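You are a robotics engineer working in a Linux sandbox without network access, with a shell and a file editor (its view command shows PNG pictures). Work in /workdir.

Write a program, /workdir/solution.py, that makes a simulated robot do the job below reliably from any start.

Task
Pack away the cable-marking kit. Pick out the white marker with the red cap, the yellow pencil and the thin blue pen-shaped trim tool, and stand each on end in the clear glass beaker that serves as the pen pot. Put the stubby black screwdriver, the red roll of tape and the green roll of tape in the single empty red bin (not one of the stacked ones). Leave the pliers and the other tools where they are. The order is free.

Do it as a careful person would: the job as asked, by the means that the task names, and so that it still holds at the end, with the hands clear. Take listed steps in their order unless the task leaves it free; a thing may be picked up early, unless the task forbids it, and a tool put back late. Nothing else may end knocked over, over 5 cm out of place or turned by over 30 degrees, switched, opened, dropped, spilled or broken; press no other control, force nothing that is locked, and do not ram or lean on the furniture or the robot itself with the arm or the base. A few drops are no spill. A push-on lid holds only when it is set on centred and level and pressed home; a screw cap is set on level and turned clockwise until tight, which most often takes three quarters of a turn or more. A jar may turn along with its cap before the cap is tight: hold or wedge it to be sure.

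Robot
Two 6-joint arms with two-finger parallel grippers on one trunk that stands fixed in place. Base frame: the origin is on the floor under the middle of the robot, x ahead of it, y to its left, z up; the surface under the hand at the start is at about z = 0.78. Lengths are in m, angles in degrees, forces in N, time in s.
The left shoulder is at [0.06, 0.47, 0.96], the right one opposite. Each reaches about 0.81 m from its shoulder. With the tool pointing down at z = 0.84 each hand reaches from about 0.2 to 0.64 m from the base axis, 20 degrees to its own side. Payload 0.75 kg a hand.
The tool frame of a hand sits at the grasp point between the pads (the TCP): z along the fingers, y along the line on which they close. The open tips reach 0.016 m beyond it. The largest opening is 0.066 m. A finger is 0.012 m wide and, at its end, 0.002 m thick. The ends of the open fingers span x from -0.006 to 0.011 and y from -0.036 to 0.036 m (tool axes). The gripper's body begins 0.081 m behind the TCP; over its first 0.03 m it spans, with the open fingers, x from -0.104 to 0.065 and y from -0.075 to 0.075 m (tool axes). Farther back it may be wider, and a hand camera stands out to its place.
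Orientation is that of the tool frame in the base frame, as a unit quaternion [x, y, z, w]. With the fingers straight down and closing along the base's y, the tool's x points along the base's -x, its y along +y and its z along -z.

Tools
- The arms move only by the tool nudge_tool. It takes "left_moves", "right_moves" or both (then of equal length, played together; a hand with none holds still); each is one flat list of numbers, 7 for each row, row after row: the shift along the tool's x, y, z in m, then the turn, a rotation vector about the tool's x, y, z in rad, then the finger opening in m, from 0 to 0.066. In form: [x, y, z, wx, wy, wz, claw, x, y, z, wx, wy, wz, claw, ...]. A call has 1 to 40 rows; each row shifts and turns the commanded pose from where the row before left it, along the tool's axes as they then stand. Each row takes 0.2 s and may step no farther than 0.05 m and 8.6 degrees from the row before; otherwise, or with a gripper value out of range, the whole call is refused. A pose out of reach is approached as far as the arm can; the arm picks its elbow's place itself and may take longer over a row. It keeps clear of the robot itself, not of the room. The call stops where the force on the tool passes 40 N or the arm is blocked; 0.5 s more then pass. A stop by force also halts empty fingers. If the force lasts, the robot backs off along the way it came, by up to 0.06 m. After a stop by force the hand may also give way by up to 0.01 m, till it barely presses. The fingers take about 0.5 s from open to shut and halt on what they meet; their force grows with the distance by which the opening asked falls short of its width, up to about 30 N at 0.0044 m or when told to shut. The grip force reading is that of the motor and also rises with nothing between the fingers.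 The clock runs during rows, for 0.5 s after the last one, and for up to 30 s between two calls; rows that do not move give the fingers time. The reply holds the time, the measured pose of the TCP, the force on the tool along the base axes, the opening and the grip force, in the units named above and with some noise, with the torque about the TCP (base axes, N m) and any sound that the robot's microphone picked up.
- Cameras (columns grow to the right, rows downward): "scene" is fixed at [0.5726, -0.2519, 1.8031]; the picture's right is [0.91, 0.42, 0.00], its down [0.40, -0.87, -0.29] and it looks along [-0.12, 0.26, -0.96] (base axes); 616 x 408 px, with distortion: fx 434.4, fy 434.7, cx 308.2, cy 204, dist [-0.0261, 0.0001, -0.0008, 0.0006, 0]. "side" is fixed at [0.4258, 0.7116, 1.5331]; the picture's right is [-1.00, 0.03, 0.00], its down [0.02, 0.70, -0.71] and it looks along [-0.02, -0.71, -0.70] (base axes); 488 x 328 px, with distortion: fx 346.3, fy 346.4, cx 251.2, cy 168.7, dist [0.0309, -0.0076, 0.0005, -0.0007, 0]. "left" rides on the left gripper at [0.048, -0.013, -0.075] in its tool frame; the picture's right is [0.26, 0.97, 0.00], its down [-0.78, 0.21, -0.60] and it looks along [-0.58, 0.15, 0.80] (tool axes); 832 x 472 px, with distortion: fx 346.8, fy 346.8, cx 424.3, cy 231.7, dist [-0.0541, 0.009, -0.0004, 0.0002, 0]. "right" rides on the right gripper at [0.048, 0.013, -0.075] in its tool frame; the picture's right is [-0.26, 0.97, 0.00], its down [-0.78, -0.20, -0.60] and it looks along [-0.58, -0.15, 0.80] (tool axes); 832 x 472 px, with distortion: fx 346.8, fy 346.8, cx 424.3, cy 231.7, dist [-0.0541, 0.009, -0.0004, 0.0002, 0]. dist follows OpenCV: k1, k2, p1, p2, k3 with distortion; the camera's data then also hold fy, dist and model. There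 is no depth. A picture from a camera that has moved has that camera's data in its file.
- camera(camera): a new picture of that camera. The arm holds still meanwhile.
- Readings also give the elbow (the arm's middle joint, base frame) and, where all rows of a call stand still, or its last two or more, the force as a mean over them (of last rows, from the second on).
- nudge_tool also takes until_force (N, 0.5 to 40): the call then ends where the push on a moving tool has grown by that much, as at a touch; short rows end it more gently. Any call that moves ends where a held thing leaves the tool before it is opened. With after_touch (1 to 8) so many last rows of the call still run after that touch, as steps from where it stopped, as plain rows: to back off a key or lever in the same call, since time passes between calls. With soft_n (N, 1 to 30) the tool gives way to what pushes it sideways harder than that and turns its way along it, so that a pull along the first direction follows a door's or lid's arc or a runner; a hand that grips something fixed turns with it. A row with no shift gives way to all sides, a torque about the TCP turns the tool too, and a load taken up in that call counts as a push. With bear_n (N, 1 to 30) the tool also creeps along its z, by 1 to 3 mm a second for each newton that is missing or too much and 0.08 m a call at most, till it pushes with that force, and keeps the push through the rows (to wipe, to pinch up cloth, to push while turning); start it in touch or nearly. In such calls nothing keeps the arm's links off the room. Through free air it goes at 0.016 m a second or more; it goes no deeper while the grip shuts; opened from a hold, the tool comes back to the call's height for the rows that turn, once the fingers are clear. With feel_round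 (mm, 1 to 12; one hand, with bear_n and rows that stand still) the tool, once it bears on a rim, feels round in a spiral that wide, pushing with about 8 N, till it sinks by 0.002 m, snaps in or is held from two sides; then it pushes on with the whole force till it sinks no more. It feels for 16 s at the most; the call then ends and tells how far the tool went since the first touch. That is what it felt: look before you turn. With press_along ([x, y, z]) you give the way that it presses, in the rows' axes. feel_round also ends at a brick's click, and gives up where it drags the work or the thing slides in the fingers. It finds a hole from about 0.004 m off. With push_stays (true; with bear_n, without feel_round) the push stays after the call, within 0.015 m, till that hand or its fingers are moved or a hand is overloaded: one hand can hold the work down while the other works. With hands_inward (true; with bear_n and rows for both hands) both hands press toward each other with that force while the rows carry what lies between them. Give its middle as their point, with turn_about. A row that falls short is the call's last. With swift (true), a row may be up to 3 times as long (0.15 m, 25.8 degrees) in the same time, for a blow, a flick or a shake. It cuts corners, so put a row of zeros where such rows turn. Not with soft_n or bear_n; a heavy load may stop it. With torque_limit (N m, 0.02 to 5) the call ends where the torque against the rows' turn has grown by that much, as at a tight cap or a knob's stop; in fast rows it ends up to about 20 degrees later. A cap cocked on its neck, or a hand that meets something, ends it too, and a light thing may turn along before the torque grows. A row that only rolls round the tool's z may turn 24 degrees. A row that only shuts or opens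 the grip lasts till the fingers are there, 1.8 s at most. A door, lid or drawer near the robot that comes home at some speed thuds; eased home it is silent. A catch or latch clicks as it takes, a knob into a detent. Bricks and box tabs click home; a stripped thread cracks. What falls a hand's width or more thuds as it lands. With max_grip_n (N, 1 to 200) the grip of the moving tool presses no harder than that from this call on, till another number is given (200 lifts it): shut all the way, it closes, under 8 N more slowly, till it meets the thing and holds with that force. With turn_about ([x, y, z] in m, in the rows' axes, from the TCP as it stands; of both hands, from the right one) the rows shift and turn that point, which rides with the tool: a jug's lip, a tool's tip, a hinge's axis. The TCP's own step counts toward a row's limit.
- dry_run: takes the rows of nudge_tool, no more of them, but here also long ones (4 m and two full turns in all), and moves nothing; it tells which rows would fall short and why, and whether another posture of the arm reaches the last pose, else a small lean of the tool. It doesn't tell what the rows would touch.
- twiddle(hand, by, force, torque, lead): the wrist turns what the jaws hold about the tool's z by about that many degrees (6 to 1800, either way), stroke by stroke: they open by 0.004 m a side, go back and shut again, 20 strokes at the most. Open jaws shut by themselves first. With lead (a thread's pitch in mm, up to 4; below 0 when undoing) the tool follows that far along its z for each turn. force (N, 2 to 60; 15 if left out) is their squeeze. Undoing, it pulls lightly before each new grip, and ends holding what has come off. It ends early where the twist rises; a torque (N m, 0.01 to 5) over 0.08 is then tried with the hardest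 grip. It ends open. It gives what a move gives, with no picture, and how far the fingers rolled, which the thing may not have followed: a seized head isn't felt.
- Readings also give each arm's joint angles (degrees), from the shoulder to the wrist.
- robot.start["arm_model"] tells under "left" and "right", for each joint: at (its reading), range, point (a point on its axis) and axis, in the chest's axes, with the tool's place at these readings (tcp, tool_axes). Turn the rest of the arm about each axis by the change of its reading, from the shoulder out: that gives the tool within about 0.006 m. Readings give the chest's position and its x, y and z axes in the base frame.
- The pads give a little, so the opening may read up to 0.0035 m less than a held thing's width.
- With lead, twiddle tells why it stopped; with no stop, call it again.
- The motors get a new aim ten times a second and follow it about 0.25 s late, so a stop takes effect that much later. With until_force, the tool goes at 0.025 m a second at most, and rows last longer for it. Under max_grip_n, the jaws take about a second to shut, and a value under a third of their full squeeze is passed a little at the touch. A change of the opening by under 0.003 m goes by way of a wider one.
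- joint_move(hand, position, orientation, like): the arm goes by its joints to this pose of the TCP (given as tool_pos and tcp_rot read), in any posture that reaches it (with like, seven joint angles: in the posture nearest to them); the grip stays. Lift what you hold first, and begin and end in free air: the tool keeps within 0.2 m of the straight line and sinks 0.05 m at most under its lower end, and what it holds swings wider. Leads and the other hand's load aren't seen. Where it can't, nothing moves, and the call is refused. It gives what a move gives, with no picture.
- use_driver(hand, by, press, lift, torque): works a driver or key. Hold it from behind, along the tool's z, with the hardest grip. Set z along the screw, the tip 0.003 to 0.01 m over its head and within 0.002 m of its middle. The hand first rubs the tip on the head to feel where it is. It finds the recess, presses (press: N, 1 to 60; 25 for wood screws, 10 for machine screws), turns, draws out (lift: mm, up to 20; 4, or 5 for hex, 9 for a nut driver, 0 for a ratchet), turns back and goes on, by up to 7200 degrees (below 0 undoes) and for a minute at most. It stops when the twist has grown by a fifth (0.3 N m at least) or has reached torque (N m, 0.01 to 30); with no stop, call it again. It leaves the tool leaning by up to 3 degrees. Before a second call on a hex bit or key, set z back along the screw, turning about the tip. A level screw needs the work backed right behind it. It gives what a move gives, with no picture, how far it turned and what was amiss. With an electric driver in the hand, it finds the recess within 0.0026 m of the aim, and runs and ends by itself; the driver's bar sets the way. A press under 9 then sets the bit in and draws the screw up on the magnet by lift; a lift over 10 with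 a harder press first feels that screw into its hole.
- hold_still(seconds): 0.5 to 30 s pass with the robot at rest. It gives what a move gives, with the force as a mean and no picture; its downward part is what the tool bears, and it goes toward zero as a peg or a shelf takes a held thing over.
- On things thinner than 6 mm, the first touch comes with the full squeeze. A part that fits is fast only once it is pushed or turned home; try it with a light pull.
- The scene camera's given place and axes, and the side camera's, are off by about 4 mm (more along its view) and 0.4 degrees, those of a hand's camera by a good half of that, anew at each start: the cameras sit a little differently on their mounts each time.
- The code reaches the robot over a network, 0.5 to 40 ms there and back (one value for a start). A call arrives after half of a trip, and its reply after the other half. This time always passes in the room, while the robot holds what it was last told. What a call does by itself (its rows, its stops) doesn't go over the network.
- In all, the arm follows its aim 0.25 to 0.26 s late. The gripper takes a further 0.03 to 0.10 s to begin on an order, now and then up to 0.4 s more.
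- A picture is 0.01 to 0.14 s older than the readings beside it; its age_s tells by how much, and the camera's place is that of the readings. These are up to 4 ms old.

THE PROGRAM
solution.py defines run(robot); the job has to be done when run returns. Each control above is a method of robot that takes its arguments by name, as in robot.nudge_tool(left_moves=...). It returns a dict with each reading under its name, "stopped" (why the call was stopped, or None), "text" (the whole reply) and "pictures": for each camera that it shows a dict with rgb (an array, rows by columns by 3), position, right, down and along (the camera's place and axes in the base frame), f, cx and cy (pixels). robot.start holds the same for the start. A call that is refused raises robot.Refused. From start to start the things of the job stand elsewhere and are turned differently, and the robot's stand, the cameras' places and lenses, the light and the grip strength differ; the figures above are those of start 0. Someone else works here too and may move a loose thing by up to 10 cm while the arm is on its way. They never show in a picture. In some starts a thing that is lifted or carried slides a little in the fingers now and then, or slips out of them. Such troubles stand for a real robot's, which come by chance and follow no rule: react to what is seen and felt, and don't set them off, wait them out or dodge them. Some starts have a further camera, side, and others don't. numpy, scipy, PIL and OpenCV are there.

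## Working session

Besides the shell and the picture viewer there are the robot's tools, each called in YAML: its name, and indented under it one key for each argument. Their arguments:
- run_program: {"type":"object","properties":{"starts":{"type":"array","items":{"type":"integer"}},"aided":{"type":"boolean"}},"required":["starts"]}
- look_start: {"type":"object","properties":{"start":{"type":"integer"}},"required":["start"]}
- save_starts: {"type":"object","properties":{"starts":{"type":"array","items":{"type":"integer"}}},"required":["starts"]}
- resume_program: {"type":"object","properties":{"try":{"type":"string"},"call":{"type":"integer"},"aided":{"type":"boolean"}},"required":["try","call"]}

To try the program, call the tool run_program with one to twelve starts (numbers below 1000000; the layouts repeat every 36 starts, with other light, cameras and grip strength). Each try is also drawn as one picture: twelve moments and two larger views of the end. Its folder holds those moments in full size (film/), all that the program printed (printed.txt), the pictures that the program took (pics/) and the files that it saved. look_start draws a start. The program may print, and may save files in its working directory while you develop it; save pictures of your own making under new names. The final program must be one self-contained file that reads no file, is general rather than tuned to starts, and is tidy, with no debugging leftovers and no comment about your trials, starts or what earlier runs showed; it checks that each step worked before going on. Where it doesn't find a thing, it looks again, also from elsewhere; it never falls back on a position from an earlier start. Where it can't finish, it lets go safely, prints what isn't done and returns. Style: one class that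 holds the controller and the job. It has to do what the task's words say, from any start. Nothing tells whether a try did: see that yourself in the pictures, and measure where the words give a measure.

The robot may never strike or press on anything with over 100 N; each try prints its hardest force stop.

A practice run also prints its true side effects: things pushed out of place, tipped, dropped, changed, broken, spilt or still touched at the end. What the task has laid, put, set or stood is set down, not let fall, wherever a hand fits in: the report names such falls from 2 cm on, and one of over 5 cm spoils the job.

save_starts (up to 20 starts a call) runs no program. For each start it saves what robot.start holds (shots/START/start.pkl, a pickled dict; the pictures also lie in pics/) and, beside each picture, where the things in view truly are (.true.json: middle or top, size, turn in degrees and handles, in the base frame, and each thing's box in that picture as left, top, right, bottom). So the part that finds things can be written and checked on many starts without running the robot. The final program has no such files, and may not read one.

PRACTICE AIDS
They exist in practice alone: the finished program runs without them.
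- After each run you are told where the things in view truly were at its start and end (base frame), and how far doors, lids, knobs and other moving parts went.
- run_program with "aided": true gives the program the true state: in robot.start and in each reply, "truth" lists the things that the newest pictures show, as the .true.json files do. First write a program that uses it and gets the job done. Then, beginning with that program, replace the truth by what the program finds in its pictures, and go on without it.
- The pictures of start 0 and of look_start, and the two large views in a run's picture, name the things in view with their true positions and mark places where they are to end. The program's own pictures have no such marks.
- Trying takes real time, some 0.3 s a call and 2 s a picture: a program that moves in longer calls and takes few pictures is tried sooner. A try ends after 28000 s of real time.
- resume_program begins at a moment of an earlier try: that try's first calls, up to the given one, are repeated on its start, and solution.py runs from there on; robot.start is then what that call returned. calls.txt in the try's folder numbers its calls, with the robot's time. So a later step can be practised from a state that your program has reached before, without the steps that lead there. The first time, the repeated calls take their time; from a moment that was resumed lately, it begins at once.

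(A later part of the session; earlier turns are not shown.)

```bash
cd /workdir && cat src/d_plan.py && sed -n 1,330p src/e_job.py
```

```text
# ---------------------------------------------------------------- planning

DETOUR, POOR, HOPELESS = 2.5, 10.0, 40.0


def placed(points, axes, origin):
    """Points or spheres of a body, carried to its pose."""
    return np.c_[points[:, :3] @ axes.T + origin, points[:, 3:]]


def excess(value, allowed, scale):
    return (max(0.0, value - allowed) / scale) ** 2


def clearance(obstacles, spheres, shifts=((0, 0, 0),)):
    """Least gap between obstacle points and spheres that are moved through some shifts."""
    centres = spheres[:, :3] + np.array(shifts)[:, None]
    return min((obstacles.query(centres, distance_upper_bound=0.065)[0] - spheres[:, 3]).min(), 0.029)


def crowding(gap, wanted):
    return 4 * excess(wanted, gap, wanted) + excess(0.003, gap, 0.0009)


def cheapest(cost, seeds, steps, effort=2):
    """Descends from the best few seeds; cost(params, bound) may stop counting at the bound."""
    ranked = [(np.inf, None)] * effort
    for seed in np.array(seeds, float):
        ranked = sorted(ranked + [(cost(seed, ranked[-1][0]), seed)], key=lambda entry: entry[0])[:effort]
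    strides = np.vstack([scale * np.diag(steps) for scale in (1, 1, 0.5, 0.5, 0.25)])
    skews = np.random.default_rng(0).normal(size=(30 * (effort - 2), len(steps)))
    strides = np.vstack([strides, skews * steps * np.linspace(0.6, 0.15, len(skews))[:, None]])
    results = []
    for value, params in ranked:
        for stride in strides:
            for trial in (params + stride, params - stride):
                trial_value = cost(trial, value)
                if trial_value < value:
                    value, params = trial_value, trial
                    break
        results.append((value, params))
    return min(results, key=lambda entry: entry[0])


def grasp_pose(thing, option):
    """Tool pose, opening and own cost of one way to grasp a thing that lies level."""
    shape = thing.shape
    along, width, cost = option.grip
    if shape.kind == "tape":
        level = pointing(option.yaw)
        point = thing.origin + along * level[:, 1]
    else:
        level = pointing(bearing(thing.axes[:, 0]) + option.yaw)
        point = thing.origin + along * thing.axes[:, 0]
    pitched = level @ rot(1, option.pitch)
    axes = turn(option.cant * level[:, 0]) @ pitched
    opening = round(min(OPEN, width + 0.02), 3)
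    tips = np.array([(x, y * opening / 2, 0.016) for x, y in product((-0.005, 0.005), (-1, 1))]) @ axes[2]
    lowest = thing.origin[2] - shape.rest + (-0.001 if shape.rest < 0.005 else 0.003)
    tcp = point - 0.002 * axes[:, 0] + axes[:, 2] * (lowest - tips.min() - point[2]) / axes[2, 2]
    around = opening == OPEN
    entry = 0.008 * UP - 0.03 * heading(bearing(axes[:, 2])) if around else 0.022 * UP
    cost += (option.pitch / rad(24 if shape.kind == "pen" else 40)) ** 2
    cost += (option.cant / rad({"pen": 9, "tape": 14}.get(shape.kind, 18))) ** 2
    hold = Record(axes=pitched.T @ thing.axes,
                  origin=axes.T @ (point - tcp) + pitched.T @ (thing.origin - point), width=width)
    return Record(option=option, tcp=tcp, axes=axes, opening=opening, entry=entry, around=around, hold=hold, cost=cost)


def grasp_options(shape):
    """Where to pinch (place, width, cost), the hand's yaw, and its pitch and cant from upright."""
    if shape.kind == "tape":
        wall, yaws = (TAPE_RADIUS + HOLE_RADIUS) / 2, np.arange(0, 360, 30)
        ways = [*product([(wall, 0.015, 0.0), (-wall, 0.015, 0.0)], yaws, range(-24, 25, 8), (0, -8, 8, -16, 16)),
                *product([(0.0, 2 * TAPE_RADIUS, 2.5)], np.arange(0, 360, 15), range(-55, -19, 5), (0,))]
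    else:
        ways = product(shape.grips, (0, 180), range(-40, 41, 8), (0, -7, 7, -14, 14))
    return [Record(grip=grip, yaw=rad(yaw), pitch=rad(pitch), cant=rad(cant)) for grip, yaw, pitch, cant in ways]


def beaker_site(side, shape, hold, pot):
    """Ways to stand a held pen in the beaker: azimuth, lean, its foot's place, and its height over the floor.

    The way in slants so that the foot passes through the middle of the rim.
    """
    down = hold.axes[:, 0] * np.sign(hold.axes[:, 0] @ hold.origin)
    foot = hold.origin + shape.half * down
    radius = shape.spheres[0, 3]

    def pose_of(params):
        azimuth, lean, along, across, gap = params
        axes = pointing(azimuth, np.arctan2(abs(down[0]), down[2]) - lean, 0.0 if down[0] > 0 else np.pi)
        aside = along * heading(azimuth) + across * heading(azimuth + np.pi / 2)
        spot = pot.origin + aside + (BEAKER_FLOOR + gap + radius * abs(np.sin(lean))) * UP
        cost = ((gap / 0.012) ** 2 + excess(0.003, gap, 0.001) + excess(rad(10), lean, rad(12))
                + excess(np.hypot(along, across), 0.026 - radius, 0.002))
        return Record(tcp=spot - axes @ foot, axes=axes, cost=cost, rise=0.115 * UP - 1.1 * aside)

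    outward = bearing(pot.origin - SHOULDER[side])
    seeds = [(outward + rad(swing), rad(10), along, across, 0.012) for swing, (along, across)
             in product(range(-60, 61, 15), ((-0.008, 0.0), (-0.008, -0.014), (-0.008, 0.014), (0.008, 0.0)))]
    return Record(pose_of=pose_of, seeds=seeds, steps=(0.15, 0.1, 0.006, 0.005, 0.004))


def lying_pose(side, shape, hold, spot, yaw, tilt, roll, gap):
    """Tool pose that holds a thing a gap above a spot, and how far the thing then falls."""
    outward = bearing(spot - SHOULDER[side])
    axes = rot(2, outward) @ rot(1, -tilt) @ rot(0, roll) @ rot(2, yaw - outward)
    height = gap - (shape.spheres[:, :3] @ axes[2] - shape.spheres[:, 3]).min()
    tool = axes @ hold.axes.T
    return spot + height * UP - tool @ hold.origin, tool, height - shape.rest


def bin_site(side, shape, hold, box, contents):
    """Ways to lay a held thing in the bin, on its floor or on a tape: place, yaw, tilt, roll and gap."""
    tapes = [thing.origin for thing in contents if thing.shape.kind == "tape"]
    overlap = 0.058 if shape.kind == "tape" else 0.045

    def pose_of(params):
        across, along, yaw, tilt, roll, gap = params
        spot = box.origin + box.axes @ [across, along, BIN_FLOOR]
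        cost = excess(abs(across), 0.025, 0.003) + excess(abs(along + 0.01), 0.055, 0.003) + excess(0.002, gap, 0.001)
        under = [centre for centre in tapes if np.hypot(*(centre - spot)[:2]) < overlap]
        if under:
            spot[2] = max(centre[2] for centre in under) + TAPE_HEIGHT / 2
            off = min(np.hypot(*(centre - spot)[:2]) for centre in under if centre[2] > spot[2] - TAPE_HEIGHT)
            cost += (off / 0.012) ** 2 + ((spot[2] - TABLE - BIN_FLOOR) / TAPE_HEIGHT) ** 2
        elif shape.kind == "tape":
            cost += 1.5 * ramp(along, -0.048, -0.02) * (1 - 0.5 * ramp(along, 0.0, 0.025)) * (not tapes)
        if shape.kind == "screwdriver":
            cost += excess(along + 0.026 * heading(yaw) @ box.axes[:, 1], 0.04, 0.006)
        tcp, axes, fall = lying_pose(side, shape, hold, spot, yaw, tilt, roll, gap)
        cost += min((fall / 0.009) ** 2, abs(fall) / 0.004) + excess(fall, 0.035, 0.003)
        return Record(tcp=tcp, axes=axes, cost=cost, rise=0.095 * UP)

    closing = bearing(box.axes[:, 1]) - bearing(hold.axes[1]) + (0 if shape.kind == "tape" else np.pi / 2)
    places = [(0.0, along) for along in (-0.05, -0.02, 0.005, 0.03)]
    places += [((centre - box.origin) @ box.axes)[:2] for centre in tapes]
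    slants = ((0, 0, 0.005), (14, 0, 0.01), (26, 0, 0.016), (24, 14, 0.008), (24, -14, 0.008))
    seeds = [(*place, closing + flip, rad(tilt), rad(roll), gap)
             for place, flip, (tilt, roll, gap) in product(places, (0, np.pi), slants)]
    return Record(pose_of=pose_of, seeds=seeds, steps=(0.004, 0.007, 0.2, 0.1, 0.1, 0.005))


def table_site(side, shape, hold, spots, spot_cost):
    """Ways to lay a held thing on the bare table, to be picked up again: place, yaw and tilt."""
    def pose_of(params):
        spot = np.array([*params[:2], TABLE])
        tcp, axes, fall = lying_pose(side, shape, hold, spot, *params[2:], 0.0, 0.001)
        cost = spot_cost(spot) + min((fall / 0.005) ** 2, 4 + abs(fall) / 0.004)
        return Record(tcp=tcp, axes=axes, cost=cost, rise=0.06 * UP)

    seeds = [(*spot[:2], rad(yaw), rad(tilt))
             for tilt, spot, yaw in product((0, 35, -35, 70, -70), spots, range(0, 360, 45))]
    return Record(pose_of=pose_of, seeds=seeds, steps=(0.01, 0.01, 0.3, 0.08))

# ---------------------------------------------------------------- the job

HOMES = {"green tape": "bin", "red tape": "bin", "screwdriver": "bin",
         "trim tool": "beaker", "pencil": "beaker", "marker": "beaker"}
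MIDDLE = np.array([0.5, 0.0, TABLE])
FOUND, SURE = 0.58, 0.72
NEAR, AROUND, ANYWHERE = 0.012, 0.13, 0.55
LOOKOUTS = ([35, 2, 99, 0, 79, 0], [37, 6, 97, 0, 58, -77], [34, 12, 91, -16, 50, -119],
            [25, 10, 90, 15, 70, 60], [20, 5, 95, 0, 75, -30])
JOINT_STEPS = np.array([0.065, 0.055, 0.07, 0.12, 0.1, 0.13])
ERROR_SPREAD = np.array([0.04, 0.007, 0.007, 0.06, 0.06, 0.06, 0.01, 0.01, 0.005] + [0.002] * 3 + [0.004] * 3)


class KitPacker:
    """Moves the arms, keeps track of the things and does the job."""

    def __init__(self, robot):
        self.robot, self.reading = robot, robot.start
        self.things = {name: Record(name=name, shape=shape, place="unknown", axes=np.eye(3), origin=MIDDLE,
                                    relays=0, misses=0, searches=0, failed=[]) for name, shape in SHAPES.items()}
        self.wood_tones = dict.fromkeys(SIDES + ("scene",), np.array([0.15, 0.2, 5.3]))
        self.reference = self.edge = self.bare = self.clutter = self.plan = None
        self.arms = {}
        for side in SIDES:
            picture, (tcp, axes) = robot.start["pictures"][side], self.read_tool(side)
            self.arms[side] = Record(
                command=self.read_joints(side), direction=np.zeros(6), opening=OPEN, load=None, hold=None,
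                errors=np.zeros(15), sightings=[], camera=(np.array(picture["position"]) - tcp) @ axes,
                camera_axes=np.array([picture["right"], picture["down"], picture["along"]]) @ axes)

    # ------------------------------------------------------------ where the arms are

    def read_joints(self, side):
        return rad(np.delete(self.reading[side + "_joint angles"], 2))

    def read_tool(self, side):
        return np.array(self.reading[side + "_tool_pos"]), Rotation.from_quat(self.reading[side + "_tcp_rot"]).as_matrix()

    def joints(self, side):
        return self.read_joints(side) + self.arms[side].errors[:6]

    def tool(self, side, q=None):
        tcp, axes = links(side, self.joints(side) if q is None else q)[2:]
        return tcp + self.arms[side].errors[6:9], axes

    def solve(self, side, tcp, axes, near=None):
        return joints_for(side, tcp - self.arms[side].errors[6:9], axes, near)

    def hand(self, side, q=None):
        tcp, axes = self.tool(side, q)
        return placed(hand_spheres(side, self.arms[side].opening), axes, tcp)

    def load(self, side, q=None):
        arm, (tcp, axes) = self.arms[side], self.tool(side, q)
        if arm.load is None:
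            return np.zeros((0, 4))
        return placed(arm.load.shape.spheres, axes @ arm.hold.axes, tcp + axes @ arm.hold.origin)

    def limbs(self, side):
        elbow, wrist = links(side, self.joints(side))[:2]
        line = np.vstack([np.linspace(SHOULDER[side], elbow, 10), np.linspace(elbow, wrist, 10)])
        return np.c_[line, np.full(len(line), 0.045)]

    def true_camera(self, side, sighting, errors):
        """Place and axes of a hand camera, from what the motors say and the arm's errors."""
        read_tcp, read_axes = links(side, sighting.q)[2:]
        tcp, axes = links(side, sighting.q + errors[:6])[2:]
        position = tcp + errors[6:9] + axes @ ((sighting.position - read_tcp) @ read_axes + errors[9:12])
        return position, sighting.axes @ read_axes @ (axes @ turn(errors[12:])).T

    def calibrate(self, side):
        """Fits the arm's joint offsets and its camera's mount to the matched pictures."""
        arm = self.arms[side]
        sightings = arm.sightings[:3] + arm.sightings[3:][-9:]
        weights = []
        for sighting in sightings:
            slack = np.repeat([0.0005, 0.002] if sighting is sightings[-1] else [0.0012, 0.004], 3)
            spread = np.linalg.inv(sighting.match.information) + np.diag(slack ** 2)
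            weights.append(np.linalg.cholesky(np.linalg.inv(spread)).T)

        def misfit(errors):
            rows = [errors / ERROR_SPREAD]
            for sighting, weight in zip(sightings, weights):
                position, axes = self.true_camera(side, sighting, errors)
                spin = axes.T @ sighting.match.axes
                shift = position + spin @ (sighting.pivot - sighting.match.position) - sighting.pivot
                rows.append(weight @ np.r_[shift, turn_of(spin)])
            return np.concatenate(rows)

        arm.errors = least_squares(misfit, arm.errors, x_scale=ERROR_SPREAD, loss="soft_l1", f_scale=2.0,
                                   max_nfev=12).x

    # ------------------------------------------------------------ moving

    def rows_for(self, side, path):
        """Rows that lead the soft joints along a path, commanding ahead of their lag."""
        arm, last, rows = self.arms[side], self.read_joints(side), []
        tcp, axes = links(side, arm.command)[2:]
        arm.command = joints_for(side, tcp, axes, last)
        for q in path:
            q = q - arm.errors[:6]
            arm.direction = np.clip(arm.direction + (q - last) / rad(0.06), -1, 1)
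            command, last = q - joint_lag(side, q, arm.direction), q
            end, end_axes = links(side, command)[2:]
            parts = int(max(np.linalg.norm(end - tcp) / 0.046, angle_between(axes, end_axes) / 0.14)) + 1
            for step in np.linspace(arm.command, command, parts + 1)[1:]:
                end, end_axes = links(side, step)[2:]
                rows.append([*((end - tcp) @ axes), *turn_of(axes.T @ end_axes), arm.opening])
                tcp, axes = end, end_axes
            arm.command = command
        return rows

    def play(self, rows):
        """Sends rows to one or both arms."""
        count = max(map(len, rows.values()))
        for side in rows:
            rows[side] += [[0] * 6 + [self.arms[side].opening]] * (count - len(rows[side]))
        for first in range(0, count, 40):
            moves = {side + "_moves": np.ravel(rows[side][first:first + 40]).tolist() for side in rows}
            try:
                self.reading = self.robot.nudge_tool(**moves)
            except self.robot.Refused as refusal:
                raise Trouble(str(refusal)) from refusal
            if self.reading["stopped"] or "out of reach" in self.reading["text"]:
                raise Trouble(self.reading["stopped"] or "the arm fell short")

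    def follow(self, paths):
        """Leads arms along joint paths and checks that they arrive."""
        self.play({side: self.rows_for(side, path) for side, path in paths.items()})
        for side, path in paths.items():
            goal, goal_axes = self.tool(side, path[-1])
            if np.linalg.norm(self.tool(side)[0] - goal) > 0.006:
                self.reading = self.robot.hold_still(seconds=0.6)
            tcp, axes = self.tool(side)
            if np.linalg.norm(tcp - goal) > 0.022 or angle_between(axes, goal_axes) > rad(5):
                raise Trouble(f"the {side} hand was held up")

    def sweep(self, waypoints):
        """Joint path through waypoints that slows down at each."""
        return [start + share * (end - start) for start, end in zip(waypoints, waypoints[1:])
                for share in eased(np.linalg.norm((end - start) / JOINT_STEPS, 4))]

    def glide(self, side, tcp, axes, step=0.02):
        """Moves the tool in a straight line; gives how far from the end it came to rest."""
        q, (start, start_axes), path = self.joints(side), self.tool(side), []
        spin = turn_of(axes @ start_axes.T)
        for share in eased(max(np.linalg.norm(tcp - start) / step, np.linalg.norm(spin) / 0.08)):
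            q = self.solve(side, start + share * (tcp - start), turn(share * spin) @ start_axes, q)
            if q is None or q[2] < rad(28):
                raise Trouble("the straight way is out of reach")
            path.append(q)
        self.follow({side: path})
        return np.linalg.norm(self.tool(side)[0] - tcp)

    def route(self, side, goal):
        """Joint path to a posture, lifted at the shoulder as far as it takes to clear everything."""
        start, obstacles = self.joints(side), self.obstacles()
        choices = []
        for lifts in sorted(product((0, 6, 13, 22), repeat=2), key=sum):
            vias = [q - rad([0, lift, 0, 0, 0, 0]) for q, lift in zip((start, goal), lifts) if lift]
            path = self.sweep([start, *vias, goal])
            gaps = []
            for q in [start, *path]:
                spheres = np.vstack([self.hand(side, q), self.load(side, q)])
                gaps.append(min(clearance(obstacles, spheres), (spheres[:, 2] - spheres[:, 3]).min() - TABLE))
            if min(gaps) >= min(gaps[0], gaps[-1], 0.028) - 0.001:
                return path
            choices.append((min(gaps), path))
        return max(choices, key=lambda choice: choice[0])[1]

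    def travel(self, side, tcp, axes):
        goal = self.solve(side, tcp, axes)
        if goal is None:
            raise Trouble("the place is out of reach")
        self.follow({side: self.route(side, goal)})

    def grip(self, side, opening):
        self.arms[side].opening = opening
        self.play({side: [[0] * 6 + [opening]] * 2})
        return self.reading[side + "_gripper_width"]

    def parking(self, side):
        return joints_for(side, np.array([0.22, -0.45 * MIRROR[side], 1.05]), pointing(0.0))

    def park(self, sides=SIDES):
        """Takes the hands out of the scene camera's way."""
        goals = {side: self.parking(side) + self.arms[side].errors[:6] for side in sides}
        paths = {side: self.route(side, goal) for side, goal in goals.items()
                 if abs(goal - self.joints(side)).max() > rad(6)}
        if paths:
            self.follow(paths)

    def anchor(self, side, q):
        """Goes to motor angles by an absolute move, after which the commanded pose is known exactly."""
        tcp, axes = links(side, q)[2:]
        try:
            self.reading = self.robot.joint_move(hand=side, position=tcp.tolist(),
                                                 orientation=Rotation.from_matrix(axes).as_quat().tolist(),
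                                                 like=np.insert(np.degrees(q), 2, 0).tolist())
            arrived = not self.reading["stopped"]
        except self.robot.Refused:
            arrived = False
        self.arms[side].command = q if arrived else self.read_joints(side)

    # ------------------------------------------------------------ looking

    def look(self, camera):
        """Takes a picture; that of a hand is matched to the table and refines the arm's calibration."""
        picture = self.robot.camera(camera=camera)["pictures"][camera]
        position, axes = np.array(picture["position"]), np.array([picture["right"], picture["down"], picture["along"]])
        if camera in SIDES:
            arm = self.arms[camera]
            sighting = Record(q=self.read_joints(camera), position=position, axes=axes, pivot=self.tool(camera)[0])
            position, axes = self.true_camera(camera, sighting, arm.errors)
        view = make_view(picture, position, axes, self.wood_tones[camera])
        self.wood_tones[camera] = view.wood_tone
        if camera in SIDES:
            for search in (False, True)[not arm.sightings:1 + (len(arm.sightings) < 3)]:
                sighting.match = match_grain(view, self.reference, sighting.pivot, search)
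                if sighting.match:
                    arm.sightings.append(sighting)
                    self.calibrate(camera)
                    view.position, view.axes = self.true_camera(camera, sighting, arm.errors)
                    break
        for side in SIDES:
            slack = [0, 0, 0, 0.005 if side == camera else 0.015 if self.arms[side].sightings else 0.04]
            hide(view, self.hand(side) + slack)
            if side != camera:
                hide(view, self.limbs(side) + slack)
        if self.edge is not None:
            hide(view, edging(self.edge))
        return view

    def beside_vessels(self, views, thing=None):
        """The views with the bin and the pens in the beaker hidden in them, but for one thing."""
        box, hidden = self.things["bin"], []
        for view in views:
            cover = np.zeros(view.shown.shape, bool)
            if box.place == "table" and box is not thing:
                corners = self.body(box)[::5]
                red = cv2.dilate(np.uint8(silhouette(view, corners, 6) & (view.maps["red"] > 0.3)), disc(3))
                cover = (red | cv2.erode(np.uint8(silhouette(view, corners, 0)), disc(5))) > 0
            for pen in self.inside("beaker"):
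                if pen is not thing:
                    cover |= silhouette(view, self.body(pen)[::3], 1)
            hidden.append(Record(**{**vars(view), "shown": view.shown * ~cover}))
        return hidden

    def fit_on_table(self, thing, views, radius, keep_yaw=False):
        """The best fit of a thing on the table within a radius of where it was, or anywhere."""
        shape = thing.shape
        features = [part for part in shape.features if not (keep_yaw and part.colour == "wood")]
        fit = find_lying(self.beside_vessels(views, thing), shape, features, TABLE + shape.rest,
                         MIDDLE if radius == ANYWHERE else thing.origin, radius,
                         bearing(thing.axes[:, 0]) if keep_yaw else None)
        if radius > NEAR:
            fit.score *= 0.7 + 0.3 * fit.shown ** 2
        return fit

    def fit_at_home(self, thing, views):
        """The best fit of a thing in the vessel where it belongs."""
        home = self.things[HOMES[thing.name]]
        if home.name == "bin":
            return find_binned(views, thing.shape, home)
        return find_leaning(self.beside_vessels(views, thing), thing.shape, home.origin)

    def note(self, thing, fit, place, least):
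        """Takes a fit as the thing's pose if it is good enough; a vessel takes its contents along."""
        if fit.score < least:
            return False
        axes = np.eye(3) if thing.shape.kind in ("tape", "beaker") else fit.axes
        for inner in self.inside(thing.name):
            spin = axes @ thing.axes.T
            inner.axes, inner.origin = spin @ inner.axes, fit.origin + spin @ (inner.origin - thing.origin)
        thing.axes, thing.origin, thing.place = axes, fit.origin, place
        return True

    def relocate(self, thing, views):
        """Finds a thing on the table again where it was or, if it has been moved, nearby."""
        fit = self.fit_on_table(thing, views, NEAR, keep_yaw=True)
        if fit.score < SURE:
            fit = max(fit, self.fit_on_table(thing, views, AROUND, thing.name == "bin"), key=lambda fit: fit.score)
        return self.note(thing, fit, "table", FOUND)

    def inside(self, vessel):
        return [thing for thing in self.things.values() if thing.place == vessel]

    def map_table(self, view):
        """Notes the bare wood, and as clutter whatever else lies on the table."""
        known = np.zeros(view.shown.shape, bool)
        for thing in self.things.values():
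            if thing.place != "unknown":
                known |= silhouette(view, self.body(thing)[::3], 4)
        pixels = project(view, GRID)
        shown = (sample(view.shown, pixels) > 0.5) & (GRID[..., 0] > self.edge + 0.004)
        self.bare = np.where(shown, sample(np.maximum(view.woody, known), pixels) > 0.5, self.bare)
        taken = cv2.morphologyEx(np.uint8(shown & ~self.bare), cv2.MORPH_OPEN, disc(5))[::3, ::3]
        rim, spots = taken > cv2.erode(taken, disc(3)), GRID[::3, ::3]
        self.clutter = np.vstack([spots[taken > 0] + 0.045 * UP]
                                 + [spots[rim] + height * UP for height in np.arange(0.003, 0.045, 0.006)])

    def body(self, thing):
        return placed(thing.shape.points, thing.axes, thing.origin)

    def obstacles(self, without=None):
        bodies = [self.body(thing) for thing in self.things.values()
                  if thing.place not in ("unknown", "hand") and thing.name != without]
        return cKDTree(np.vstack([self.clutter, *bodies]), balanced_tree=False, compact_nodes=False)

    def aim(self, side, target, distance, elevation):
        """Brings a hand's camera to look at a place, through the gap between the fingertips."""
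        camera, other = self.arms[side].camera, SIDES[side == "left"]
        sight = unit(np.array([0.002, 0.0, 0.016]) - camera)
        obstacles, partner = self.obstacles(), np.vstack([self.hand(other), self.limbs(other)])

        def pose_of(params):
            axes = pointing(*params[:3])
            return target - axes @ (params[3] * sight + camera), axes

        def cost(params, _):
            tcp, axes = pose_of(params)
            spheres = placed(hand_spheres(side, OPEN), axes, tcp)
            apart = np.linalg.norm(spheres[::4, None, :3] - partner[::2, :3], axis=2).min()
            return (self.strain(side, [tcp], axes) + ((np.arcsin(-axes[2] @ sight) - elevation) / rad(10)) ** 2
                    + ((params[3] - distance) / 0.05) ** 2 + excess(0.14, apart, 0.015)
                    + 3 * crowding(clearance(obstacles, spheres), 0.029) + excess(TABLE + 0.1, tcp[2], 0.01))

        outward = bearing(target - SHOULDER[side])
        seeds = [(outward + rad(swing), rad(tilt), rad(roll), distance)
```

```bash
cd /workdir && sed -n 330,750p src/e_job.py
```

```text
        seeds = [(outward + rad(swing), rad(tilt), rad(roll), distance)
                 for swing, tilt, roll in product((-30, 0, 30), (0, 20, 40), (0, -150, 150))]
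        value, params = cheapest(cost, seeds, (0.2, 0.15, 0.2, 0.03))
        if value > HOPELESS:
            return []
        self.arms[side].opening = OPEN
        self.travel(side, *pose_of(params))
        return [self.look(side)]

    def scan(self, postures):
        """Hand pictures from some postures high above the table."""
        sides, views = [side for side in SIDES if not self.arms[side].load], []
        for posture in postures:
            self.follow({side: self.sweep([self.joints(side), rad(posture)]) for side in sides})
            views += [self.look(side) for side in sides]
        return views

    def survey(self):
        """Finds the table, calibrates both arms, and finds the things."""
        for side in SIDES:
            self.anchor(side, self.parking(side))
        scene = self.look("scene")
        self.bare, self.edge = table_top(scene)
        hide(scene, edging(self.edge))
        self.reference = grain_reference(scene)
        views = self.scan(LOOKOUTS[:3])
        if min(len(arm.sightings) for arm in self.arms.values()) < 3:
            views += self.scan(LOOKOUTS[3:])
        for thing in self.things.values():
            if not self.note(thing, self.fit_on_table(thing, [scene], ANYWHERE), "table", SURE):
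                self.note(thing, self.fit_on_table(thing, [scene] + views[2:], ANYWHERE), "table", FOUND)
            if thing.name == "bin":
                self.note(thing, self.fit_on_table(thing, [scene] + views, NEAR), "table", FOUND)
        self.map_table(scene)

    def search(self, thing, scene):
        """Looks for a lost thing from more and more places, on the table and in its vessel."""
        if self.note(thing, self.fit_on_table(thing, [scene], ANYWHERE), "table", SURE):
            return
        thing.searches += 1
        home, views = self.things.get(HOMES.get(thing.name)), [scene]
        for target in ([home] if home and home.place == "table" else []) + [thing, None]:
            side = min(SIDES, key=lambda side: np.linalg.norm((target or thing).origin - SHOULDER[side]))
            if target is None:
                views += self.scan(LOOKOUTS)
            elif not self.arms[side].load:
                views += self.aim(side, target.origin, 0.28, rad(50 if target.name == "beaker" else 75))
            self.park()
            fits = [(self.fit_on_table(thing, views, ANYWHERE), "table")]
            if home and home.place == "table":
                fits.append((self.fit_at_home(thing, views[:2]), home.name))
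            if self.note(thing, *max(fits, key=lambda entry: entry[0].score), FOUND if target is None else SURE):
                return

    def take_stock(self):
        """With the hands out of the way, brings the places of all things up to date."""
        self.park()
        scene = self.look("scene")
        for thing in self.things.values():
            if thing.place == "table" and not self.relocate(thing, [scene]):
                thing.place = "unknown"
        self.map_table(scene)
        for thing in self.things.values():
            if thing.place == "unknown" and thing.searches < 3:
                self.search(thing, scene)
                self.map_table(scene)

    # ------------------------------------------------------------ planning

    def strain(self, side, tcps, axes):
        """Cost of holding the tool at some places: a stretched elbow, a straight wrist or a joint's end."""
        worst, first = 0.0, None
        for tcp in tcps:
            q = self.solve(side, tcp, axes, first)
            if q is None:
                return 1000 * np.linalg.norm(tcp - HAND * axes[:, 2] - SHOULDER[side])
            first = q if first is None else first
            motor = q - self.arms[side].errors[:6]
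            worst = max(worst, excess(rad(55), q[2], rad(11)) + excess(rad(39), q[2], rad(1.5))
                        + excess(rad(18), min(abs(q[4]), abs(motor[4])), rad(7))
                        + excess(np.maximum(LOWEST_JOINTS - motor, motor - HIGHEST_JOINTS).max(), 0, rad(1))
                        + (abs(q - first)[[3, 5]].max() / rad(35)) ** 2 + 0.1 * (q[3] ** 2 + q[5] ** 2 / 2))
        return worst

    def hand_crowding(self, side, obstacles, opening, tcp, axes, shifts):
        model = hand_spheres(side, round(opening, 3))
        spheres = placed(model, axes, tcp)
        over_table = (spheres[:, 2] - spheres[:, 3])[model[:, 2] < -0.02].min() - TABLE
        return crowding(min(clearance(obstacles, spheres, shifts), over_table), 0.013)

    def grasp_cost(self, side, thing, grasp, obstacles, bound):
        cost = grasp.cost + self.strain(side, [grasp.tcp, grasp.tcp + grasp.entry + 0.055 * UP], grasp.axes)
        if cost < bound:
            cost += self.hand_crowding(side, obstacles, grasp.opening, grasp.tcp, grasp.axes,
                                       [0 * UP, grasp.entry, grasp.entry + 0.03 * UP])
        if cost < bound and not grasp.around:
            own = cKDTree(self.body(thing)[::2])
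            fingers = placed(hand_spheres(side, grasp.opening), grasp.axes, grasp.tcp)
            cost += crowding(clearance(own, fingers, [0 * UP, 0.01 * UP]), 0.007)
        return cost

    def free_spots(self, thing, obstacles):
        """Bare places where a thing can wait for the arm that is nearer to its home, and their cost."""
        home = self.things[HOMES[thing.name]]
        taker = min(SIDES, key=lambda side: np.linalg.norm(home.origin - SHOULDER[side]))
        room = cv2.distanceTransform(np.uint8(self.bare), cv2.DIST_L2, 3) * CELL
        size = np.linalg.norm(thing.shape.points[:, :2], axis=1).max()

        def spot_cost(spot):
            row, column = np.clip(np.int32((spot - GRID[0, 0])[:2] / CELL), 0, np.array(room.shape) - 1)
            low, high = obstacles.query([spot, spot + 0.08 * UP])[0]
            return (excess(size + 0.012, room[row, column], 0.005) + excess(size + 0.03, low, 0.015)
                    + excess(0.1, high, 0.03) + excess(np.hypot(*(spot - SHOULDER[taker])[:2]), 0.55, 0.04))

        spots = GRID[::14, ::14][room[::14, ::14] > size].astype(float)
        return spots, spot_cost

    def site(self, side, thing, hold, goal, obstacles):
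        if goal == "beaker":
            return beaker_site(side, thing.shape, hold, self.things[goal])
        if goal == "bin":
            return bin_site(side, thing.shape, hold, self.things[goal], self.inside(goal))
        spots, spot_cost = self.free_spots(thing, obstacles)
        spots = sorted(spots, key=lambda spot: spot_cost(spot) + excess(np.hypot(*(spot - SHOULDER[side])[:2]), 0.57, 0.04))
        return table_site(side, thing.shape, hold, spots[:5], spot_cost)

    def plan_release(self, side, thing, hold, goal, obstacles, earlier=None):
        """The best pose in which to let go of a thing at a goal; an earlier plan is improved on with care."""
        site = self.site(side, thing, hold, goal, obstacles)
        opening = min(OPEN, hold.width + (0.02 if goal == "table" else 0.009))
        vessel = cKDTree(self.body(self.things[goal])) if goal == "beaker" else obstacles

        def cost(params, bound):
            pose = site.pose_of(params)
            total, lifts = pose.cost, np.outer(np.linspace(0, 0.85, 7), pose.rise)
            total += excess(TABLE + 0.001, (pose.tcp + 0.016 * pose.axes[:, 2])[2], 0.002)
            if earlier:
                total += 0.7 * min(1.0, angle_between(pose.axes, earlier.axes))
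            if total < bound:
                total += self.strain(side, [pose.tcp, pose.tcp + pose.rise], pose.axes)
            if total < bound:
                total += self.hand_crowding(side, obstacles, opening, pose.tcp, pose.axes, lifts[:3])
            if total < bound:
                spheres = placed(thing.shape.spheres, pose.axes @ hold.axes, pose.tcp + pose.axes @ hold.origin)
                total += crowding(clearance(vessel, spheres, lifts), 0.011 if goal == "beaker" else 0.008)
                if goal == "beaker":
                    total += excess(0.008, clearance(obstacles, spheres, lifts), 0.007)
            return total

        seeds = site.seeds + ([earlier.params] if earlier else [])
        value, params = cheapest(cost, seeds, site.steps, 4 if earlier else 2)
        return Record(**{**vars(site.pose_of(params)), "cost": value}, params=params, opening=opening, goal=goal)

    def plan_move(self, thing, goal):
        """The best arm and grasp to bring a thing to a goal; grasps that have failed cost more."""
        obstacles = self.obstacles(thing.name)
        grasps = [grasp_pose(thing, option) for option in grasp_options(thing.shape)]
        families = {}
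        for side, grasp in product(SIDES, sorted(grasps, key=lambda grasp: grasp.cost)):
            option = grasp.option
            key = side, option.grip, option.pitch, (option.cant if thing.shape.kind == "tape" else option.yaw)
            bound = families[key][0] if key in families else HOPELESS
            cost = self.grasp_cost(side, thing, grasp, obstacles, bound) if grasp.cost < bound else bound
            if cost < bound:
                families[key] = cost, side, grasp
        best = Record(cost=np.inf)
        for side in SIDES:
            choices = [(cost + thing.failed.count((side, grasp.option.grip, grasp.option.yaw)), grasp)
                       for cost, owner, grasp in families.values() if owner == side]
            least = 0.0
            for cost, grasp in sorted(choices, key=lambda choice: choice[0])[:16]:
                if cost + 0.5 * least < best.cost:
                    release = self.plan_release(side, thing, grasp.hold, goal, obstacles)
                    least = min(least or np.inf, release.cost, 2 * POOR)
                    if cost + release.cost < best.cost:
                        best = Record(cost=cost + release.cost, thing=thing, side=side, grasp=grasp, release=release)
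        if best.cost < np.inf:
            release = self.plan_release(best.side, thing, best.grasp.hold, goal, obstacles, best.release)
            best.cost, best.release = best.cost - best.release.cost + release.cost, release
        return best

    def plan_thing(self, thing):
        """Brings a thing straight home, unless that goes better by way of another place on the table."""
        home, detour = HOMES[thing.name], DETOUR * (1 + 2 * thing.relays)
        direct = self.plan_move(thing, home)
        if direct.cost < detour + 1.5 or thing.relays > 3:
            return direct
        relay = self.plan_move(thing, "table")
        if relay.cost + detour < direct.cost:
            release, hold = relay.release, relay.grasp.hold
            waiting = Record(**{**vars(thing), "axes": rot(2, bearing(release.axes @ hold.axes[:, 0])),
                                "origin": np.r_[release.params[:2], thing.origin[2]]})
            onward = self.plan_move(waiting, home)
            if relay.cost + onward.cost + detour < direct.cost:
                relay.cost = max(relay.cost, onward.cost)
                return relay
        return direct

    def next_plan(self):
        """The first move in the usual order that goes well, else the best; the screwdriver waits for the tapes."""
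        plans = []
        for name in sorted(HOMES, key=lambda name: self.things[name].misses // 3):
            thing = self.things[name]
            if name == "screwdriver" and any(plan.thing.shape.kind == "tape" for plan in plans):
                continue
            if thing.place == self.things[HOMES[name]].place == "table" and thing.misses < 8:
                plan = self.plan_thing(thing)
                if plan.cost < POOR:
                    return plan
                plans += [plan] * int(plan.cost < HOPELESS)
        return min(plans, key=lambda plan: plan.cost, default=None)

    # ------------------------------------------------------------ steps

    def sight(self, side, thing, grasp, close):
        """Looks at a thing from the approaching hand and fits the grasp to what it sees."""
        keep_yaw, option = close or thing.shape.kind != "pen", grasp.option
        fit = self.fit_on_table(thing, [self.look(side)], NEAR, keep_yaw)
        if thing.shape.kind == "pen" and fit.axes[:, 0] @ thing.axes[:, 0] < 0:
            other_end = thing.shape.grips[option.grip == thing.shape.grips[0]]
            option = Record(**{**vars(option), "yaw": option.yaw + np.pi, "grip": other_end})
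        if self.note(thing, fit, "table", FOUND):
            fitted = grasp_pose(thing, option)
            if (np.linalg.norm(fitted.tcp - grasp.tcp) < (0.008 if close else 0.022)
                    and angle_between(fitted.axes, grasp.axes) < rad(25)):
                return fitted
        raise Trouble(f"the {thing.name} is not where it was")

    def check_grip(self, side, thing, hold):
        if not -0.0045 < self.reading[side + "_gripper_width"] - hold.width < 0.009:
            raise Trouble(f"the {thing.name} is not between the fingers")

    def pick(self, plan):
        """Comes down on a thing in two stages, looking at each, then grasps and lifts it."""
        side, thing, grasp = plan.side, plan.thing, plan.grasp
        arm = self.arms[side]
        arm.opening = OPEN
        self.travel(side, grasp.tcp + grasp.entry + 0.055 * UP, grasp.axes)
        grasp = self.sight(side, thing, grasp, close=False)
        arm.opening = grasp.opening
        self.glide(side, grasp.tcp + grasp.entry, grasp.axes)
        grasp = self.sight(side, thing, grasp, close=True)
        if self.glide(side, grasp.tcp, grasp.axes, 0.008) > 0.009:
            raise Trouble(f"the fingers met something at the {thing.name}")
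        self.grip(side, 0.0)
        self.check_grip(side, thing, grasp.hold)
        tcp, axes = self.tool(side)
        grasp.hold.origin += (grasp.tcp - tcp) @ axes * [1, 0, 1]
        arm.load, arm.hold, thing.place = thing, grasp.hold, "hand"
        self.glide(side, grasp.tcp + grasp.entry + 0.055 * UP, grasp.axes, 0.015)
        self.check_grip(side, thing, arm.hold)

    def check_hold(self, side, views):
        """Sees how the thing now sits between the fingers."""
        arm = self.arms[side]
        fit = find_held(views, arm.load.shape, *self.tool(side), arm.hold)
        if fit.score > FOUND:
            arm.hold.axes, arm.hold.origin = fit.axes, fit.origin
        return fit.score > FOUND

    def check_vessel(self, vessel, views, slack):
        before = vessel.origin
        if not self.relocate(vessel, views) or np.linalg.norm(vessel.origin - before) > slack:
            raise Trouble(f"the {vessel.name} is not where it was")

    def inspect(self, side, goal):
        """Looks at the vessel under a held thing; a pen is also seen from the other hand."""
        vessel, other = self.things[goal], SIDES[side == "left"]
        if goal == "beaker":
            views = self.aim(other, vessel.origin + 0.11 * UP, 0.3, rad(42)) + [self.look("scene")]
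            if not self.check_hold(side, views):
                views += self.aim(other, vessel.origin + 0.13 * UP, 0.24, rad(25))
                if not self.check_hold(side, views):
                    raise Trouble(f"the {self.arms[side].load.name} cannot be seen in the hand")
        else:
            views = [self.look(side), self.look("scene")]
        self.check_vessel(vessel, views, 0.025)

    def check_entry(self, side):
        """Sees that the pen's foot has gone in through the rim."""
        pot, views = self.things["beaker"], [self.look(SIDES[side == "left"]), self.look("scene")]
        expected = min(self.load(side), key=lambda sphere: sphere[2])
        seen = self.check_hold(side, views)
        self.check_vessel(pot, views, 0.01)
        foot = min(self.load(side), key=lambda sphere: sphere[2])
        if not seen or np.linalg.norm(foot - expected) > 0.012 or np.hypot(*(foot[:2] - pot.origin[:2])) > 0.028:
            raise Trouble(f"the {self.arms[side].load.name} has not gone in as planned")

    def set_down(self, side, release, checked):
        """Lowers the held thing from over its place, lets go of it and rises again."""
        arm = self.arms[side]
        thing = arm.load
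        self.travel(side, release.tcp + 0.93 * release.rise, release.axes)
        if checked and release.goal == "beaker":
            self.glide(side, release.tcp + 0.5 * release.rise, release.axes, 0.012)
            self.check_entry(side)
        if self.glide(side, release.tcp + 0.22 * release.rise, release.axes, 0.015) > 0.008 and checked:
            raise Trouble(f"the {thing.name} met something on the way down")
        self.glide(side, release.tcp, release.axes, 0.008)
        self.check_grip(side, thing, arm.hold)
        tcp, axes = self.tool(side)
        thing.axes, thing.origin = axes @ arm.hold.axes, tcp + axes @ arm.hold.origin
        thing.place, arm.load = release.goal, None
        self.grip(side, release.opening)
        self.glide(side, release.tcp + release.rise[2] * UP, release.axes, 0.015)

    def lay_aside(self, side, earlier=None):
        """Lays the held thing on the bare table."""
        arm = self.arms[side]
        release = self.plan_release(side, arm.load, arm.hold, "table", self.obstacles(), earlier)
        arm.load.relays += 1
        self.travel(side, release.tcp + release.rise, release.axes)
        self.set_down(side, release, checked=False)

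    def put(self, side, planned):
        """Brings the held thing into its vessel, or onto the table if that will not go."""
        arm, goal = self.arms[side], planned.goal
        thing = arm.load
        if goal == "table" or thing.misses >= 7:
            return self.lay_aside(side, planned if goal == "table" else None)
        release = self.plan_release(side, thing, arm.hold, goal, self.obstacles(), planned)
        for _ in range(2):
            if release.cost > HOPELESS:
                break
            self.travel(side, release.tcp + release.rise, release.axes)
            self.inspect(side, goal)
            planned, release = release, self.plan_release(side, thing, arm.hold, goal, self.obstacles(), release)
            if np.linalg.norm(release.tcp - planned.tcp) < 0.04 and angle_between(release.axes, planned.axes) < 0.3:
                break
        if release.cost > HOPELESS:
            return self.lay_aside(side)
        self.set_down(side, release, checked=thing.misses < 5)
        return self.confirm(side, thing)

    def confirm(self, side, thing):
        """Sees whether a thing that has been let go is in its vessel, and how the things lie there."""
        vessel = self.things[thing.place]
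        if vessel.name == "bin":
            self.grip(side, OPEN)
            views = [self.look(side)]
            self.park([side])
        else:
            self.park([side])
            views = [self.look(SIDES[side == "left"])]
        views.append(self.look("scene"))
        self.relocate(vessel, views)
        if not (self.note(thing, self.fit_on_table(thing, views, AROUND), "table", SURE)
                or self.note(thing, self.fit_at_home(thing, views), vessel.name, FOUND)):
            thing.place = "unknown"
        for pen in self.inside("beaker") * (vessel.name == "beaker"):
            if pen is not thing:
                self.note(pen, self.fit_at_home(pen, views), "beaker", FOUND)

    def back_off(self):
        """After trouble: forgets what has been lost, lets go of a bad grip, rises and takes up the arms afresh."""
        for side, arm in self.arms.items():
            self.reading = self.robot.hold_still(seconds=0.5)
            width = self.reading[side + "_gripper_width"]
            if arm.load and width < arm.hold.width - 0.0045:
                arm.load.place, arm.load = "unknown", None
            if arm.load is None and arm.opening < OPEN:
                arm.opening = round(min(OPEN, width + 0.012), 3)
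            height = np.vstack([self.hand(side), self.load(side)])[:, 2].min() - TABLE
            upward = self.tool(side)[1][2] * np.clip(0.15 - height, 0.0, 0.11) / 6
            with suppress(Trouble):
                if height < 0.15:
                    self.play({side: [[0] * 6 + [arm.opening]] * 2 + [[*upward, 0, 0, 0, arm.opening]] * 6})
            q = self.read_joints(side)
            self.anchor(side, q - joint_lag(side, q, 0.0) - rad([0, 1.5, 0, 0, 0, 0]))

    def step(self, plan):
        """Does one move, or finishes that of a thing still held; gives False when nothing is left to try."""
        self.take_stock()
        if not any(arm.load for arm in self.arms.values()):
            plan = self.plan = self.next_plan()
            if plan is None:
                return False
            self.pick(plan)
        self.put(plan.side, plan.release)
        return True

    def stand_down(self):
        """Lays down whatever is still held and takes the hands clear."""
        for _ in range(3 * (self.clutter is not None)):
            try:
                for side in SIDES:
                    if self.arms[side].load:
                        self.lay_aside(side)
                self.park()
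                return
            except Trouble:
                self.back_off()

    def work(self):
        for _ in range(30):
            try:
                if self.clutter is None:
                    self.survey()
                if not self.step(self.plan):
                    break
            except Trouble as trouble:
                print("trying again:", trouble)
                if self.plan:
                    option = self.plan.grasp.option
                    self.plan.thing.misses += 1
                    self.plan.thing.failed.append((self.plan.side, option.grip, option.yaw))
                self.back_off()
        self.stand_down()
        for name, home in HOMES.items():
            if self.things[name].place != home:
                print(f"not done: the {name} is not in the {home}")


def run(robot):
    KitPacker(robot).work()
```

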